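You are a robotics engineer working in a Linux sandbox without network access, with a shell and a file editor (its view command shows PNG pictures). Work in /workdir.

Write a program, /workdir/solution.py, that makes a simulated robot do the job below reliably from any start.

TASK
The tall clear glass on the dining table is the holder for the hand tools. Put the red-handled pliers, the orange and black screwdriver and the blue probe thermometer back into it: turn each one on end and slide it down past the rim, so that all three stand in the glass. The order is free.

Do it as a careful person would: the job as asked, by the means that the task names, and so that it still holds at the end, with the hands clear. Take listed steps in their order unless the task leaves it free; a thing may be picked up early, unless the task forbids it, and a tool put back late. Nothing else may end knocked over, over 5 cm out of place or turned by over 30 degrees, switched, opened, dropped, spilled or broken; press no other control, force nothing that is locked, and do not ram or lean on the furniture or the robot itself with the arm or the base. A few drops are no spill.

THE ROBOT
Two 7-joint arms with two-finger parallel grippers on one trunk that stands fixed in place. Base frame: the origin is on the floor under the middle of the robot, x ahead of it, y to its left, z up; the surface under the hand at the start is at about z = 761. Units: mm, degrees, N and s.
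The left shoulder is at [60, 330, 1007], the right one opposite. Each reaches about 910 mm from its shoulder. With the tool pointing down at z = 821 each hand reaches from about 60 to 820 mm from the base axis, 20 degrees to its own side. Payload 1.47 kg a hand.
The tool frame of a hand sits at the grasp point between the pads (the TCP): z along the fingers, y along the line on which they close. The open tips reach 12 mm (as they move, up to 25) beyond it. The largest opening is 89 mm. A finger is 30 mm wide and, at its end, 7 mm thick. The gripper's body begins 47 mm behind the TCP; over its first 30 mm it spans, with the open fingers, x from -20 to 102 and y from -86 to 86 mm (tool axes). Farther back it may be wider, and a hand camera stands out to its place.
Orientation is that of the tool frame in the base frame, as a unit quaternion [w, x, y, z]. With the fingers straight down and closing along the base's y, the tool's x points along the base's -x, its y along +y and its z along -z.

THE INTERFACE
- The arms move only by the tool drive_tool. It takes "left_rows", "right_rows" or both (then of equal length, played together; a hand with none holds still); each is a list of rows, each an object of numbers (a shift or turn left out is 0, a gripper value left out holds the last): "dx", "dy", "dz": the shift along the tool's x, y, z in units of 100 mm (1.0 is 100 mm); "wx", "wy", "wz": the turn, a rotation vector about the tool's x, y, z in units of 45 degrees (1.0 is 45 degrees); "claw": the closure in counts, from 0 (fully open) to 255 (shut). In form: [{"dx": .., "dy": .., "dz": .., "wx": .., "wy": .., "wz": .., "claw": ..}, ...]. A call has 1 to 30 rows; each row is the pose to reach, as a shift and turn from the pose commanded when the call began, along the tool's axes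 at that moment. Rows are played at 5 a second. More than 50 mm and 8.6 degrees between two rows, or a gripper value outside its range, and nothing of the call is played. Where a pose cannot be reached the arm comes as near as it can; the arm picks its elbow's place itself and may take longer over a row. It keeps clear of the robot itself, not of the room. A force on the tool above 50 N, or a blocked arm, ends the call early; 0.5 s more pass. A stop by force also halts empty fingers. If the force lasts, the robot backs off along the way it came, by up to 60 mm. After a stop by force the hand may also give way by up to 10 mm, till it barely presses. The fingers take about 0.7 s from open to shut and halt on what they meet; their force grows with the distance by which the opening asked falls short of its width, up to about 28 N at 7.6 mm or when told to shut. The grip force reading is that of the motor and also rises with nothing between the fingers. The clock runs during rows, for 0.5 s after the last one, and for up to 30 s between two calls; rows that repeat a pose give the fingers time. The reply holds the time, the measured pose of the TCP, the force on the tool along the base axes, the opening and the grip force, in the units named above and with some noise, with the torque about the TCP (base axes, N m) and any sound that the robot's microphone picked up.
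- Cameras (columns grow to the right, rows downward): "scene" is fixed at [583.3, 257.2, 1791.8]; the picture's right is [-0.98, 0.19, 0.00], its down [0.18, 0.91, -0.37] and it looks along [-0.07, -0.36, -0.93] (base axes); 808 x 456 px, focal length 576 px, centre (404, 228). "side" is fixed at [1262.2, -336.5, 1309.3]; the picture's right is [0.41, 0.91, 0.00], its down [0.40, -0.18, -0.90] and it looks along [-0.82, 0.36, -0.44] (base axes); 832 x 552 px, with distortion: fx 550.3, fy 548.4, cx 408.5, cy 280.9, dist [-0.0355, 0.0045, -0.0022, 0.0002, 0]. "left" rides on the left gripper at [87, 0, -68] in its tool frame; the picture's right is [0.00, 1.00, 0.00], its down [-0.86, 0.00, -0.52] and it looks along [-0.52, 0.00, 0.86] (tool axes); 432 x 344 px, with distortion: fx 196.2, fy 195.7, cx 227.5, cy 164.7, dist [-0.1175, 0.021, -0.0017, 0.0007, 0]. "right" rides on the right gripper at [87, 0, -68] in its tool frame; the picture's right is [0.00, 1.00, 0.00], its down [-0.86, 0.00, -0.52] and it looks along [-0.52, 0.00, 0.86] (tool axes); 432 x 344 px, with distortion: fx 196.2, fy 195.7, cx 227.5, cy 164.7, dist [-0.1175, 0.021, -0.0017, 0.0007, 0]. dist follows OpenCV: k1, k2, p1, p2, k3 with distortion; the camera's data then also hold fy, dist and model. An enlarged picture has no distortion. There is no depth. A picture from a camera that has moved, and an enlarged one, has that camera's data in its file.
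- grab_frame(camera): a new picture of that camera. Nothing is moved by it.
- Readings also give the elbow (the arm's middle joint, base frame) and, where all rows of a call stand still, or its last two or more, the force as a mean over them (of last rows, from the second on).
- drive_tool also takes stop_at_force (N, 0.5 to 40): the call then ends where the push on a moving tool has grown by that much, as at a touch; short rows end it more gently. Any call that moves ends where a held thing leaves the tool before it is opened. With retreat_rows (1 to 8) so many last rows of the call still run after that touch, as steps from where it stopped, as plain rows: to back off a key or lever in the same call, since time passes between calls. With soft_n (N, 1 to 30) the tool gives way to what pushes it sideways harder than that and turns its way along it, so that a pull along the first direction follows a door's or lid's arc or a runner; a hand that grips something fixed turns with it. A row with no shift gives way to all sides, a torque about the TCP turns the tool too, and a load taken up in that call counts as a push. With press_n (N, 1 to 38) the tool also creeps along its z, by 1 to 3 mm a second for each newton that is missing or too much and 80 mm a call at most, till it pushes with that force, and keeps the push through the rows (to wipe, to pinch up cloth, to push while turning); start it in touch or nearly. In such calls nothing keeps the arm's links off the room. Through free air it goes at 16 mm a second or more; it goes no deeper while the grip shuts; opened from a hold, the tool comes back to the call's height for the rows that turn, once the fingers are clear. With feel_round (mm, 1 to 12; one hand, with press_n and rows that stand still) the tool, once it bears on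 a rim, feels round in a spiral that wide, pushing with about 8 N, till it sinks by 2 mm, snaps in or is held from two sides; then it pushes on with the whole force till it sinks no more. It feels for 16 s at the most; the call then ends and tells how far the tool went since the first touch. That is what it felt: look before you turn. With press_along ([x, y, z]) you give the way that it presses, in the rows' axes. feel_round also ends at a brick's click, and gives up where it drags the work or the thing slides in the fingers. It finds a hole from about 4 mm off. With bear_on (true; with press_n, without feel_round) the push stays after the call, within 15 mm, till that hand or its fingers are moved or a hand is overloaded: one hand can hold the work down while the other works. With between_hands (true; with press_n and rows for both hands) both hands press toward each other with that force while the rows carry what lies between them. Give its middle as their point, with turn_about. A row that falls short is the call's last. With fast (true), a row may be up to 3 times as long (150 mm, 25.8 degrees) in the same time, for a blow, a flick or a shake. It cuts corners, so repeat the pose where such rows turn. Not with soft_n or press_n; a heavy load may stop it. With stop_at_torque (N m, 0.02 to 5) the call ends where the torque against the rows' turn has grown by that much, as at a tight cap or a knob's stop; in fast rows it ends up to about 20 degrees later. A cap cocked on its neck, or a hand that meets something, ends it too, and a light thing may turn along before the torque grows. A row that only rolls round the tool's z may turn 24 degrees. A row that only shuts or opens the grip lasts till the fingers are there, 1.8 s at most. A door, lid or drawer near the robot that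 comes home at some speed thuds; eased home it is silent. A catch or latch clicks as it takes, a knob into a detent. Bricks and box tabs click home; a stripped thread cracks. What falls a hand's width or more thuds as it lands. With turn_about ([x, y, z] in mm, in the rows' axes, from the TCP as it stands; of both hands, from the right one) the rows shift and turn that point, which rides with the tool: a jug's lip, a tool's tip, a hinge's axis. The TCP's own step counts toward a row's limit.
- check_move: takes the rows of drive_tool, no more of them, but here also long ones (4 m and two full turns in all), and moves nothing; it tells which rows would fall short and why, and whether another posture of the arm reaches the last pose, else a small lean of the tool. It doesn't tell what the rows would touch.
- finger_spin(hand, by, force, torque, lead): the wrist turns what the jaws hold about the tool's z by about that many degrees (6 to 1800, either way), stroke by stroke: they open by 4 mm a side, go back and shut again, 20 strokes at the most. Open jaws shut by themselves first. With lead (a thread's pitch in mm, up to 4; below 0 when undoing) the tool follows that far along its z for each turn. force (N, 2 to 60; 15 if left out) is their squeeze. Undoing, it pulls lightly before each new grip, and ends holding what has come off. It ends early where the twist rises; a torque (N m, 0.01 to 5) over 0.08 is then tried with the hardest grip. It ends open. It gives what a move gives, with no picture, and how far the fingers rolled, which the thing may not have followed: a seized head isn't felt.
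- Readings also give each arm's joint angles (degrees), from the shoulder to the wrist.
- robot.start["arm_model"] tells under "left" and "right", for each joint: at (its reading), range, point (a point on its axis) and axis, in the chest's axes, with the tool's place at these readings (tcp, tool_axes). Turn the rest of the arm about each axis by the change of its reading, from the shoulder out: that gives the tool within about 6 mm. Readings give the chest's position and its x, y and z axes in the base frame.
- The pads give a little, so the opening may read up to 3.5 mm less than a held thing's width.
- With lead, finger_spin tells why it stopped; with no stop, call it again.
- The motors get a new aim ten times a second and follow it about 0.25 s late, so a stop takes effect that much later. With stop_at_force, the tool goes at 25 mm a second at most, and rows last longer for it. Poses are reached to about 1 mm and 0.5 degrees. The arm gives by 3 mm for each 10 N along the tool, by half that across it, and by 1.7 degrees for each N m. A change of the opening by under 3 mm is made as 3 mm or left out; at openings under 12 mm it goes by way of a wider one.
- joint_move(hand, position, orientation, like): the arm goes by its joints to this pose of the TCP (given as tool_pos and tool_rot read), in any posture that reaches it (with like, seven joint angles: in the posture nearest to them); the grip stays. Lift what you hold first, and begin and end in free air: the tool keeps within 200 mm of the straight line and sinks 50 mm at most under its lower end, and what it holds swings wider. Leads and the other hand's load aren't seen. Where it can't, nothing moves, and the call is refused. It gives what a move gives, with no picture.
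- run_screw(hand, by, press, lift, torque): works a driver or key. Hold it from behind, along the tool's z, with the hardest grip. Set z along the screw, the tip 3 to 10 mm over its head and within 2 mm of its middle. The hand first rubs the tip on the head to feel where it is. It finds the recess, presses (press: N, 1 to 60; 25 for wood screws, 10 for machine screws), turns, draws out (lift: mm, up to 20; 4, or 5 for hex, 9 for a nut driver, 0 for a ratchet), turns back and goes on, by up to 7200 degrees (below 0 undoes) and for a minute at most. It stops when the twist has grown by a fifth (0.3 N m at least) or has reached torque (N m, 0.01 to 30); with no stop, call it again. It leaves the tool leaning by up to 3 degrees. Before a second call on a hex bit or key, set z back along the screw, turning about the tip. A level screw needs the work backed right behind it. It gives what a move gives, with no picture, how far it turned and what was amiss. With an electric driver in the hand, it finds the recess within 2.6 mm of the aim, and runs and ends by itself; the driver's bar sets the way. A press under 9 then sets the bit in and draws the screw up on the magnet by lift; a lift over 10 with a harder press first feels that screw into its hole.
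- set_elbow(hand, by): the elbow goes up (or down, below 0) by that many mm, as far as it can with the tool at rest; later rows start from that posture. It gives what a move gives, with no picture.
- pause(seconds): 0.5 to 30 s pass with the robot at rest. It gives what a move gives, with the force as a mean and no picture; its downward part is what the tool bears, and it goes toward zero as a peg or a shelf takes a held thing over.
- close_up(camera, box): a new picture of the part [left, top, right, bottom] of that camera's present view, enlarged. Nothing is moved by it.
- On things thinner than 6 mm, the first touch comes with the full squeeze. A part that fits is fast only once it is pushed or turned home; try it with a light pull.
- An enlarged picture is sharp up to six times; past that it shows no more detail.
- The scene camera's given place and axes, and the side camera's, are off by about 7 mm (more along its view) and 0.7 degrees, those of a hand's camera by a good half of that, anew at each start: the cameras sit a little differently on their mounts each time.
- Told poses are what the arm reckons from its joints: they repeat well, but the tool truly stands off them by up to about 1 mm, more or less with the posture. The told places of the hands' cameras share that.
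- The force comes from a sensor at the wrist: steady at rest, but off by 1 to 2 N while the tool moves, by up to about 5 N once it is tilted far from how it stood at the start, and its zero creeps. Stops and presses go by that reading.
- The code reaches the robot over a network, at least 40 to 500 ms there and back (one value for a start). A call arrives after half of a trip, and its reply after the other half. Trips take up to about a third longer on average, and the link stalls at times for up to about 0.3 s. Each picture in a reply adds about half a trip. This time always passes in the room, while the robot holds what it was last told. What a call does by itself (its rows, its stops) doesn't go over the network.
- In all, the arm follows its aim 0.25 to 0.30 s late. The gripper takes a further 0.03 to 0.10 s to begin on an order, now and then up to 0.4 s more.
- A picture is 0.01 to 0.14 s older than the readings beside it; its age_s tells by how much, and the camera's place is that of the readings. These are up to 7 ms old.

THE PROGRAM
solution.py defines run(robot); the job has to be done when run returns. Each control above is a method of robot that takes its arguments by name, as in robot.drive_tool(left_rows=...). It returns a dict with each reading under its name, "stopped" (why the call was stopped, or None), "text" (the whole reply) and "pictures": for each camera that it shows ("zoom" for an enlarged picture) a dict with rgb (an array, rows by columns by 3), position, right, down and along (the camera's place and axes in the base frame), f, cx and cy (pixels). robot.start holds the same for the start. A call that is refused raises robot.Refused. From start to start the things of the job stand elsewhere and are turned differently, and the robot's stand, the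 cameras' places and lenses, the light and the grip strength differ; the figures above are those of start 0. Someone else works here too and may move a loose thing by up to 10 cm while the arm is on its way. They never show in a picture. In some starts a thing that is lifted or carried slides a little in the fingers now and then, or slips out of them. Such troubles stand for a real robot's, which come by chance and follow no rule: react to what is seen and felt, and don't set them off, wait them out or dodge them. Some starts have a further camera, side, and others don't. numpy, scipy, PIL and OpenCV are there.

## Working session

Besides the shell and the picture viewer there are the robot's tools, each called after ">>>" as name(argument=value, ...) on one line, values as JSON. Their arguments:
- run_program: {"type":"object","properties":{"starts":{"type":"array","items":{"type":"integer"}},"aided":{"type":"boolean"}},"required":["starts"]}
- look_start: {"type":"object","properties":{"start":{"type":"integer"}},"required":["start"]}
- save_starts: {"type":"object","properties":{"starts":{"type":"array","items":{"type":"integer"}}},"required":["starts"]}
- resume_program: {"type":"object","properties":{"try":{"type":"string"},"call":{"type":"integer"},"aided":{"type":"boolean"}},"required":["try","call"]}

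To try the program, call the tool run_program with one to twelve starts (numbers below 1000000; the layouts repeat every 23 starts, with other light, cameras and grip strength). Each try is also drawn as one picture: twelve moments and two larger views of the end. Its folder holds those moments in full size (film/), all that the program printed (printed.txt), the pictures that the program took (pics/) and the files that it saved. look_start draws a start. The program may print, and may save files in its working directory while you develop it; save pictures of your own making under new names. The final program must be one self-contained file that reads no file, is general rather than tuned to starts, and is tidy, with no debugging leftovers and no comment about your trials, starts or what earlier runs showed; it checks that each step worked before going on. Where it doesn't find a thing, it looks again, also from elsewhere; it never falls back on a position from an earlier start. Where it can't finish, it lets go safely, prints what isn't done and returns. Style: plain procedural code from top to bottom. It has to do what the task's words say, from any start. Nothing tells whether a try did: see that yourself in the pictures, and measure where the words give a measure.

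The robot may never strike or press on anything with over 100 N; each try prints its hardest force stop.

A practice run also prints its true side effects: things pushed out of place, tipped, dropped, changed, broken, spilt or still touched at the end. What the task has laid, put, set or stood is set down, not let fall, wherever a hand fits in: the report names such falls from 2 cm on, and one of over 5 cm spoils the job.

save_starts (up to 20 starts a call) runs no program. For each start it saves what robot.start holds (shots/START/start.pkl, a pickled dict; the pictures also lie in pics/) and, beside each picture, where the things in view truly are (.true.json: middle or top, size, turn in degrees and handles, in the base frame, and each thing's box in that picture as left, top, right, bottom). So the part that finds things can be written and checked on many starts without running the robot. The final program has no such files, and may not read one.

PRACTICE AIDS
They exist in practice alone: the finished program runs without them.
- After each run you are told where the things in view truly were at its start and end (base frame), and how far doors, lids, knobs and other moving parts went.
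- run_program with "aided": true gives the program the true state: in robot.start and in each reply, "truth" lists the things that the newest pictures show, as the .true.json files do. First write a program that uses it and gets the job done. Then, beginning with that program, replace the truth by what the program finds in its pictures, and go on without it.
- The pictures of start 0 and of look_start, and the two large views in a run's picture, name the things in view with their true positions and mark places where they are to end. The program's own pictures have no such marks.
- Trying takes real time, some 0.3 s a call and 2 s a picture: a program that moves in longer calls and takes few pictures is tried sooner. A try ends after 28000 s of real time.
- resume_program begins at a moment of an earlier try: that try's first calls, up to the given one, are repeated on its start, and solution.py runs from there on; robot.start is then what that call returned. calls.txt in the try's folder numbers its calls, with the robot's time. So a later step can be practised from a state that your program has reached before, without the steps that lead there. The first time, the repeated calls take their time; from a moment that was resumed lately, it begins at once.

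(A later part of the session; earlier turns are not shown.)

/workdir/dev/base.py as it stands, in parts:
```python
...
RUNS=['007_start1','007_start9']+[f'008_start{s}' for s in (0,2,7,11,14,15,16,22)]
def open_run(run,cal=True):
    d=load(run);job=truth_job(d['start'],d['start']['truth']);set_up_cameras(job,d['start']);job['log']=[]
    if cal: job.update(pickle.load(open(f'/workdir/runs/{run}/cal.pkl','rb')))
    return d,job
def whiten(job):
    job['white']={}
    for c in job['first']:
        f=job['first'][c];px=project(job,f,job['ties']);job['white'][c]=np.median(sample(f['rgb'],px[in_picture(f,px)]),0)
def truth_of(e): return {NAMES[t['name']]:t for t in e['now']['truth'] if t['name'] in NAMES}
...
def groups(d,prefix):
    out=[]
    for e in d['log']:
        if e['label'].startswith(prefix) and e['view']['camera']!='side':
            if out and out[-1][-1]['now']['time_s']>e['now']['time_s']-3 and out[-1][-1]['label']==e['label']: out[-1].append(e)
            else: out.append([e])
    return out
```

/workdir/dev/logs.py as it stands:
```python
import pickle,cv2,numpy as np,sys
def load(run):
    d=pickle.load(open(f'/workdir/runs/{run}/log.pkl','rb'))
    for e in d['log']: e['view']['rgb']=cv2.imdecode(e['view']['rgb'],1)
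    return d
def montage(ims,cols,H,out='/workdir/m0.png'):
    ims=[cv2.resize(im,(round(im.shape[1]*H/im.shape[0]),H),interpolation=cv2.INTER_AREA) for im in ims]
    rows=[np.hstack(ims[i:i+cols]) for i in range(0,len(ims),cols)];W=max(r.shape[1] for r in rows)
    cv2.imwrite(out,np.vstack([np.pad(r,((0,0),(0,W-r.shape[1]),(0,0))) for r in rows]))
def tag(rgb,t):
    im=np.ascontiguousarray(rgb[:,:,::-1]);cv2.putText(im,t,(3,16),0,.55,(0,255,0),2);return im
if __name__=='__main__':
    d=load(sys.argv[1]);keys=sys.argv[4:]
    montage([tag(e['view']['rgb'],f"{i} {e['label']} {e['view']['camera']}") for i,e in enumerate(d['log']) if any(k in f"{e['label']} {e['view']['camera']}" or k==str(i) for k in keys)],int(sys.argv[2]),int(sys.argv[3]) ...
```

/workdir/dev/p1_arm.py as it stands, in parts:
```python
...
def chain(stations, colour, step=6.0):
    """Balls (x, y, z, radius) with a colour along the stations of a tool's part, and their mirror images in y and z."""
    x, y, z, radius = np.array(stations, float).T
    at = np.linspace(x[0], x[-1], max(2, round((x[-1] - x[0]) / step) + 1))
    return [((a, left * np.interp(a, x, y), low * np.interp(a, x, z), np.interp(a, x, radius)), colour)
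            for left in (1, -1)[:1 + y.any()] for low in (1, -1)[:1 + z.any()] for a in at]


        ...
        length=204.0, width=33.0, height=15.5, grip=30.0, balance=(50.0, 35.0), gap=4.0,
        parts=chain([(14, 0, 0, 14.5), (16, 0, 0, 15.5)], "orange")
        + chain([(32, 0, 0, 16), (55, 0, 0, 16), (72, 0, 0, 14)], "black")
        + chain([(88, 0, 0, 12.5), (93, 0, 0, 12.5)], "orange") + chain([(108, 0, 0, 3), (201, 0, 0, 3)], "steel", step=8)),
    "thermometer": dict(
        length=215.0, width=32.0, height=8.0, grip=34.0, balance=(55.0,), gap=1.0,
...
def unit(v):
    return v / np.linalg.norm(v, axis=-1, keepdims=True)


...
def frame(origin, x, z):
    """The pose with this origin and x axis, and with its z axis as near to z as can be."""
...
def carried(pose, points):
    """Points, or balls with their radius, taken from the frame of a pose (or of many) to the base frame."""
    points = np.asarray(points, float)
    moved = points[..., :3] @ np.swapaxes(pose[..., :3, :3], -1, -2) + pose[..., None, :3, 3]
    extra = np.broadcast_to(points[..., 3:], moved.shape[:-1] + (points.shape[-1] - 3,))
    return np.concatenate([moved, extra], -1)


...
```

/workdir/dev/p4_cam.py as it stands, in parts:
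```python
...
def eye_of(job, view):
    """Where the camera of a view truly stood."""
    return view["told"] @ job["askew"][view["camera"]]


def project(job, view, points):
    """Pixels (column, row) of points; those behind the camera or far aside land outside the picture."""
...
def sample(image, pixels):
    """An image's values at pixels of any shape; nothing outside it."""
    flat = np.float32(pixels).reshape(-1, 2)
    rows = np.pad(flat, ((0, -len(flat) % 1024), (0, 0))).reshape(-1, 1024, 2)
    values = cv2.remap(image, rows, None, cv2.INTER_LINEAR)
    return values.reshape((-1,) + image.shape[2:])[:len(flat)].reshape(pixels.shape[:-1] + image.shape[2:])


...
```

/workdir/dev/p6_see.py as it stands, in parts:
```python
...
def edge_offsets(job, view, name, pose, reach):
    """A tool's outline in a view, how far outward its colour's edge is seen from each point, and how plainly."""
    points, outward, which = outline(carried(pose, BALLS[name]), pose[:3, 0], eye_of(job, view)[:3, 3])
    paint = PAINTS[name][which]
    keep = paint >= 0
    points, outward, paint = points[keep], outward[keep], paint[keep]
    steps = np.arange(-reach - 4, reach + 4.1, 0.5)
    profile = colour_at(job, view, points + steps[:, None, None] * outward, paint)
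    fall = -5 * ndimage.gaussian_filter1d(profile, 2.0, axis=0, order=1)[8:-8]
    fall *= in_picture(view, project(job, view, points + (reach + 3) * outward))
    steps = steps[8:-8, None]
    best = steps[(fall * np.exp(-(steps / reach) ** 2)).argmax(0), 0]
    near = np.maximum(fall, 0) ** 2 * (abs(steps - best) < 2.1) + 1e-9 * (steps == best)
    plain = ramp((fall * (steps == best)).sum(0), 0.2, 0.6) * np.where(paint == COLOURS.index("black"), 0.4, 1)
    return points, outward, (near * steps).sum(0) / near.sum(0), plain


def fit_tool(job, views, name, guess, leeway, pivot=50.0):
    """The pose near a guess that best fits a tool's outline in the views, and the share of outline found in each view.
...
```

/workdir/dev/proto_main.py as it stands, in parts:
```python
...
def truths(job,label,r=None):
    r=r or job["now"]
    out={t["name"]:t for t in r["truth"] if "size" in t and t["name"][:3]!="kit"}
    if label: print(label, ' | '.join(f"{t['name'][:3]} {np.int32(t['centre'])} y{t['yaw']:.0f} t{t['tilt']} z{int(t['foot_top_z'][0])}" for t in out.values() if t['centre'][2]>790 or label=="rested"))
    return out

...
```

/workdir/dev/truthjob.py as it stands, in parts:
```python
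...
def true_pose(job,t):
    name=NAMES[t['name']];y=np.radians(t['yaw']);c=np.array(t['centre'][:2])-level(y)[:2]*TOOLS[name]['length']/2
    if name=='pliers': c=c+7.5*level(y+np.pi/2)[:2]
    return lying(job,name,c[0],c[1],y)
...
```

View /workdir/m0.png

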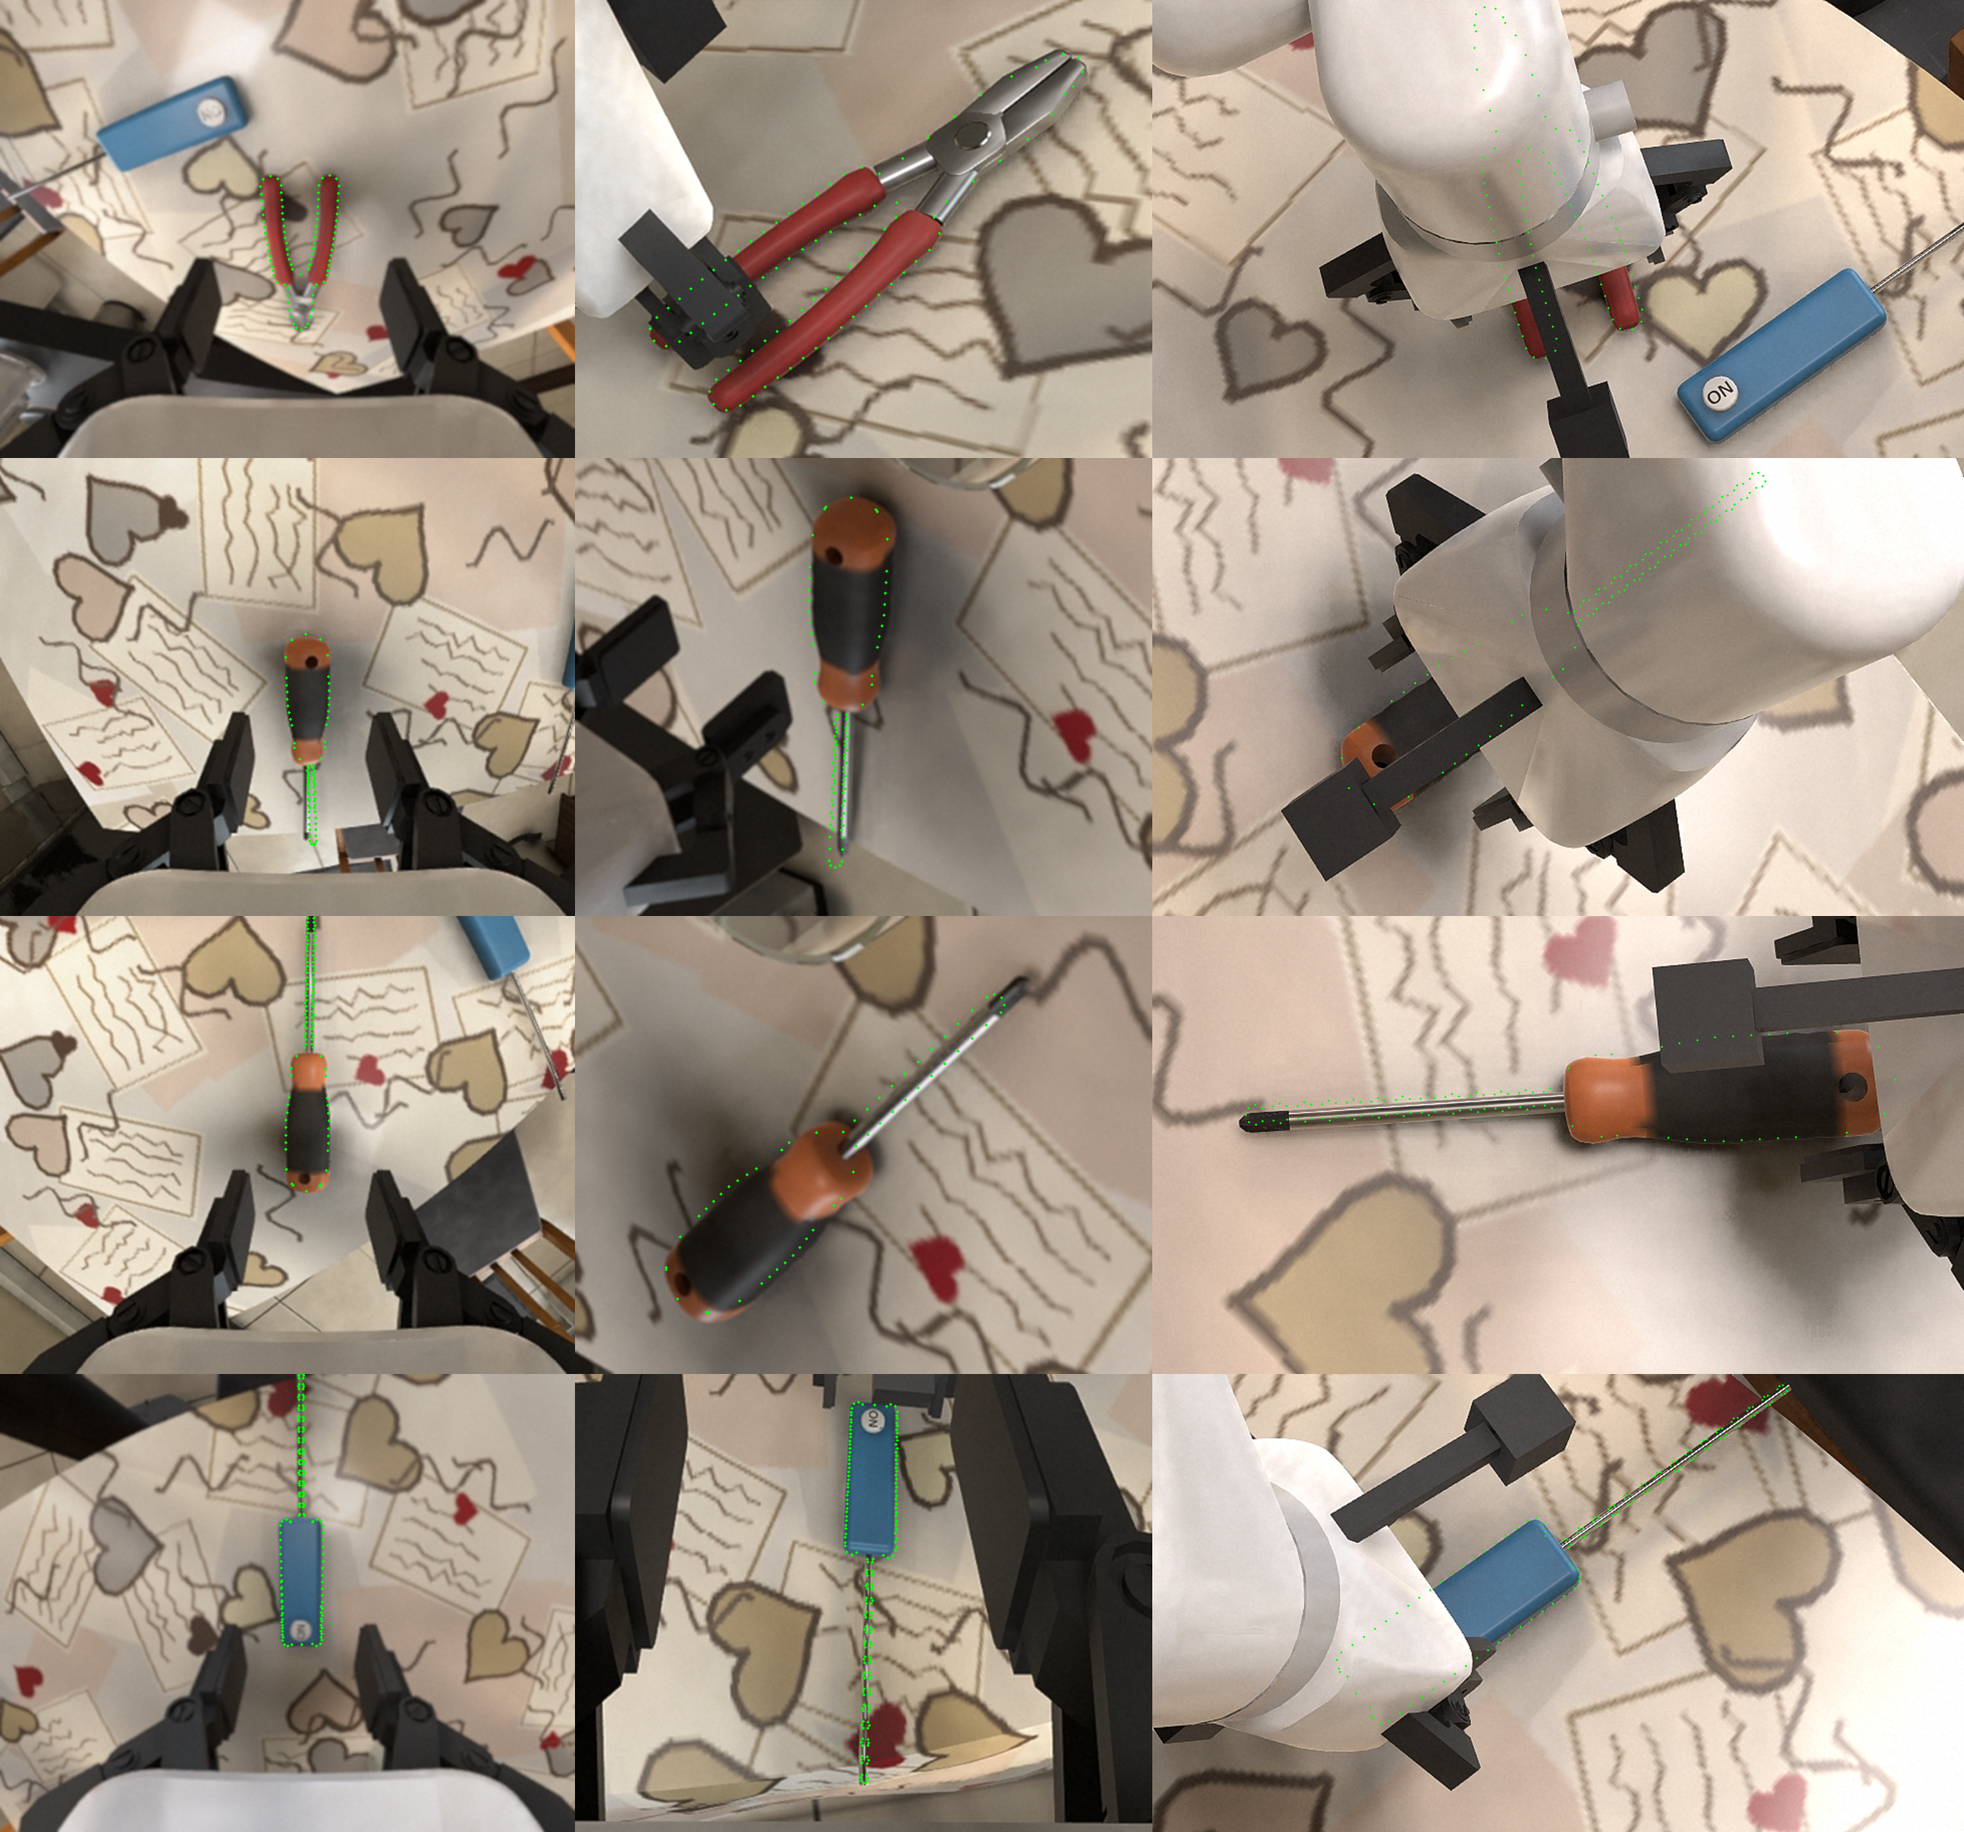

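```bash
cd /workdir/dev && cat > t_shape.py <<'E'
from base import *
ims=[]
for run in RUNS:
    d,job=open_run(run);whiten(job)
    for g in groups(d,'hover')+groups(d,'rest'):
        name=g[0]['label'].split()[1]
        if name not in truth_of(g[0]) or name==sys.argv[2]: continue
        tr=truth_of(g[0])[name]
        if name!=sys.argv[1] or tr['centre'][2]>790: continue
        T=true_pose(job,tr)
        print(run,{k:tr[k] for k in ('centre','tilt','size','foot_top_z')})
        for e in g:
            v=e['view'];eye=eye_of(job,v)[:3,3];dirn=unit(T[:3,3]+50*T[:3,0]-eye)
            if v['focal'][0]<500 or abs(dirn@T[:3,0])>0.35: continue
            P,sh=fit_tool(job,[v],name,T,(30,30,1,2,1,20))
            if sh[0]<0.3: continue
            F=frame(P[:3,3],P[:3,0],dirn)
            x,y=np.meshgrid(np.arange(-15,135,.2),np.arange(-35,35,.2));X=carried(F,np.stack([x,y,0*x],-1).reshape(-1,3)).reshape(x.shape+(3,))
            im=np.ascontiguousarray(sample(v['rgb'],project(job,v,X))[:,:,::-1])
            im[::25,::5]=(0,255,0);im[::5,25::50]=(0,255,0)
            for k in range(0,130,10): cv2.putText(im,str(k),((k+15)*5,12),0,.4,(255,0,0))
            cv2.putText(im,'%s roll %.0f'%(run,np.degrees(np.arcsin(dirn@T[:3,1]))),(5,340),0,.6,(255,0,0),2)
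            ims.append(im)
montage(ims[:9],3,350)
E
python3 t_shape.py screwdriver x | head -8
```

```text
007_start1 {'centre': [681.0, 104.0, 776.0], 'tilt': 0, 'size': [204.0, 34.0, 31.0], 'foot_top_z': [761.0, 792.0]}
007_start1 {'centre': [679.0, 105.0, 776.0], 'tilt': 22, 'size': [204.0, 34.0, 31.0], 'foot_top_z': [755.0, 797.0]}
007_start9 {'centre': [753.0, 139.0, 776.0], 'tilt': 0, 'size': [204.0, 34.0, 31.0], 'foot_top_z': [761.0, 792.0]}
008_start0 {'centre': [810.0, 41.0, 776.0], 'tilt': 0, 'size': [204.0, 34.0, 31.0], 'foot_top_z': [761.0, 792.0]}
008_start2 {'centre': [784.0, 30.0, 776.0], 'tilt': 0, 'size': [204.0, 34.0, 31.0], 'foot_top_z': [761.0, 792.0]}
008_start7 {'centre': [801.0, -15.0, 776.0], 'tilt': 0, 'size': [204.0, 34.0, 31.0], 'foot_top_z': [761.0, 792.0]}
008_start7 {'centre': [564.0, -121.0, 776.0], 'tilt': 0, 'size': [204.0, 34.0, 31.0], 'foot_top_z': [761.0, 792.0]}
008_start7 {'centre': [564.0, -121.0, 776.0], 'tilt': 0, 'size': [204.0, 34.0, 31.0], 'foot_top_z': [761.0, 792.0]}
```

View /workdir/m0.png

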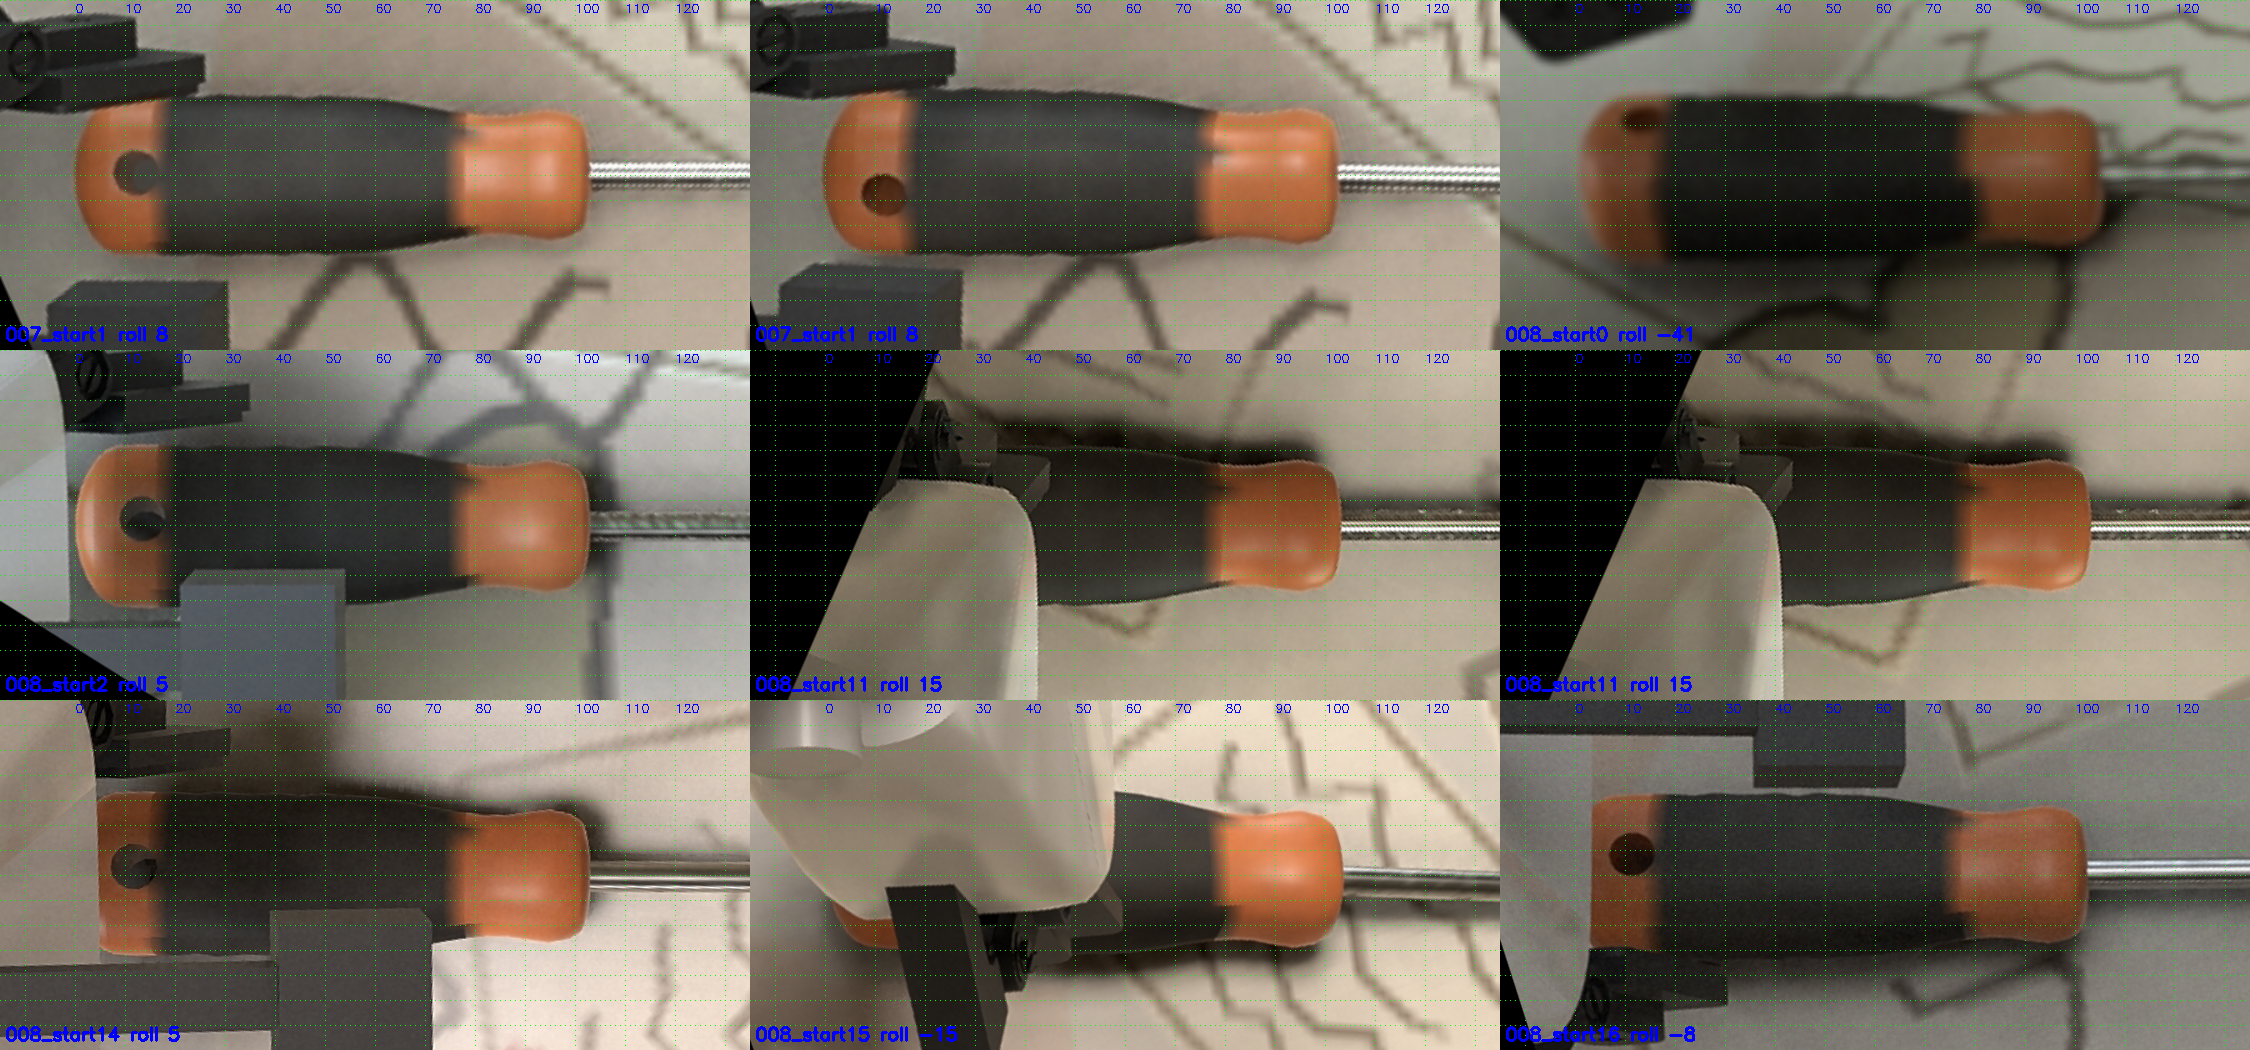

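```bash
cd /workdir/dev && python3 - <<'E'
s=open('/workdir/dev/p1_arm.py').read()
a=s.index('        parts=chain([(14, 0, 0, 14.5)');b=s.index('    "thermometer": dict(')
s=s[:a]+'''        parts=chain([(10.5, 4.7, 4.7, 10.5), (14.5, 4.8, 4.8, 10.6)], "orange", step=4)
        + chain([(24, 0, 0, 16), (56, 0, 0, 16), (70, 0, 0, 14)], "black", step=7.5)
        + chain([(81, 4.0, 4.0, 7.8), (87, 4.0, 4.0, 7.8), (94.5, 4.4, 4.4, 8)], "orange", step=4.5)
        + chain([(106, 0, 0, 3), (201, 0, 0, 3)], "steel", step=8)),
'''+s[b:]
open('/workdir/dev/p1_arm.py','w').write(s)
E
sed -i 's/COLOURS.index("black"), 0.4, 1)/COLOURS.index("black"), 0.25, 1)/' p6_see.py
python3 t_shape.py pliers x >/dev/null; cp ../m0.png ../m1.png;  python3 t_shape.py thermometer x >/dev/null
```

```text
(no output)
```

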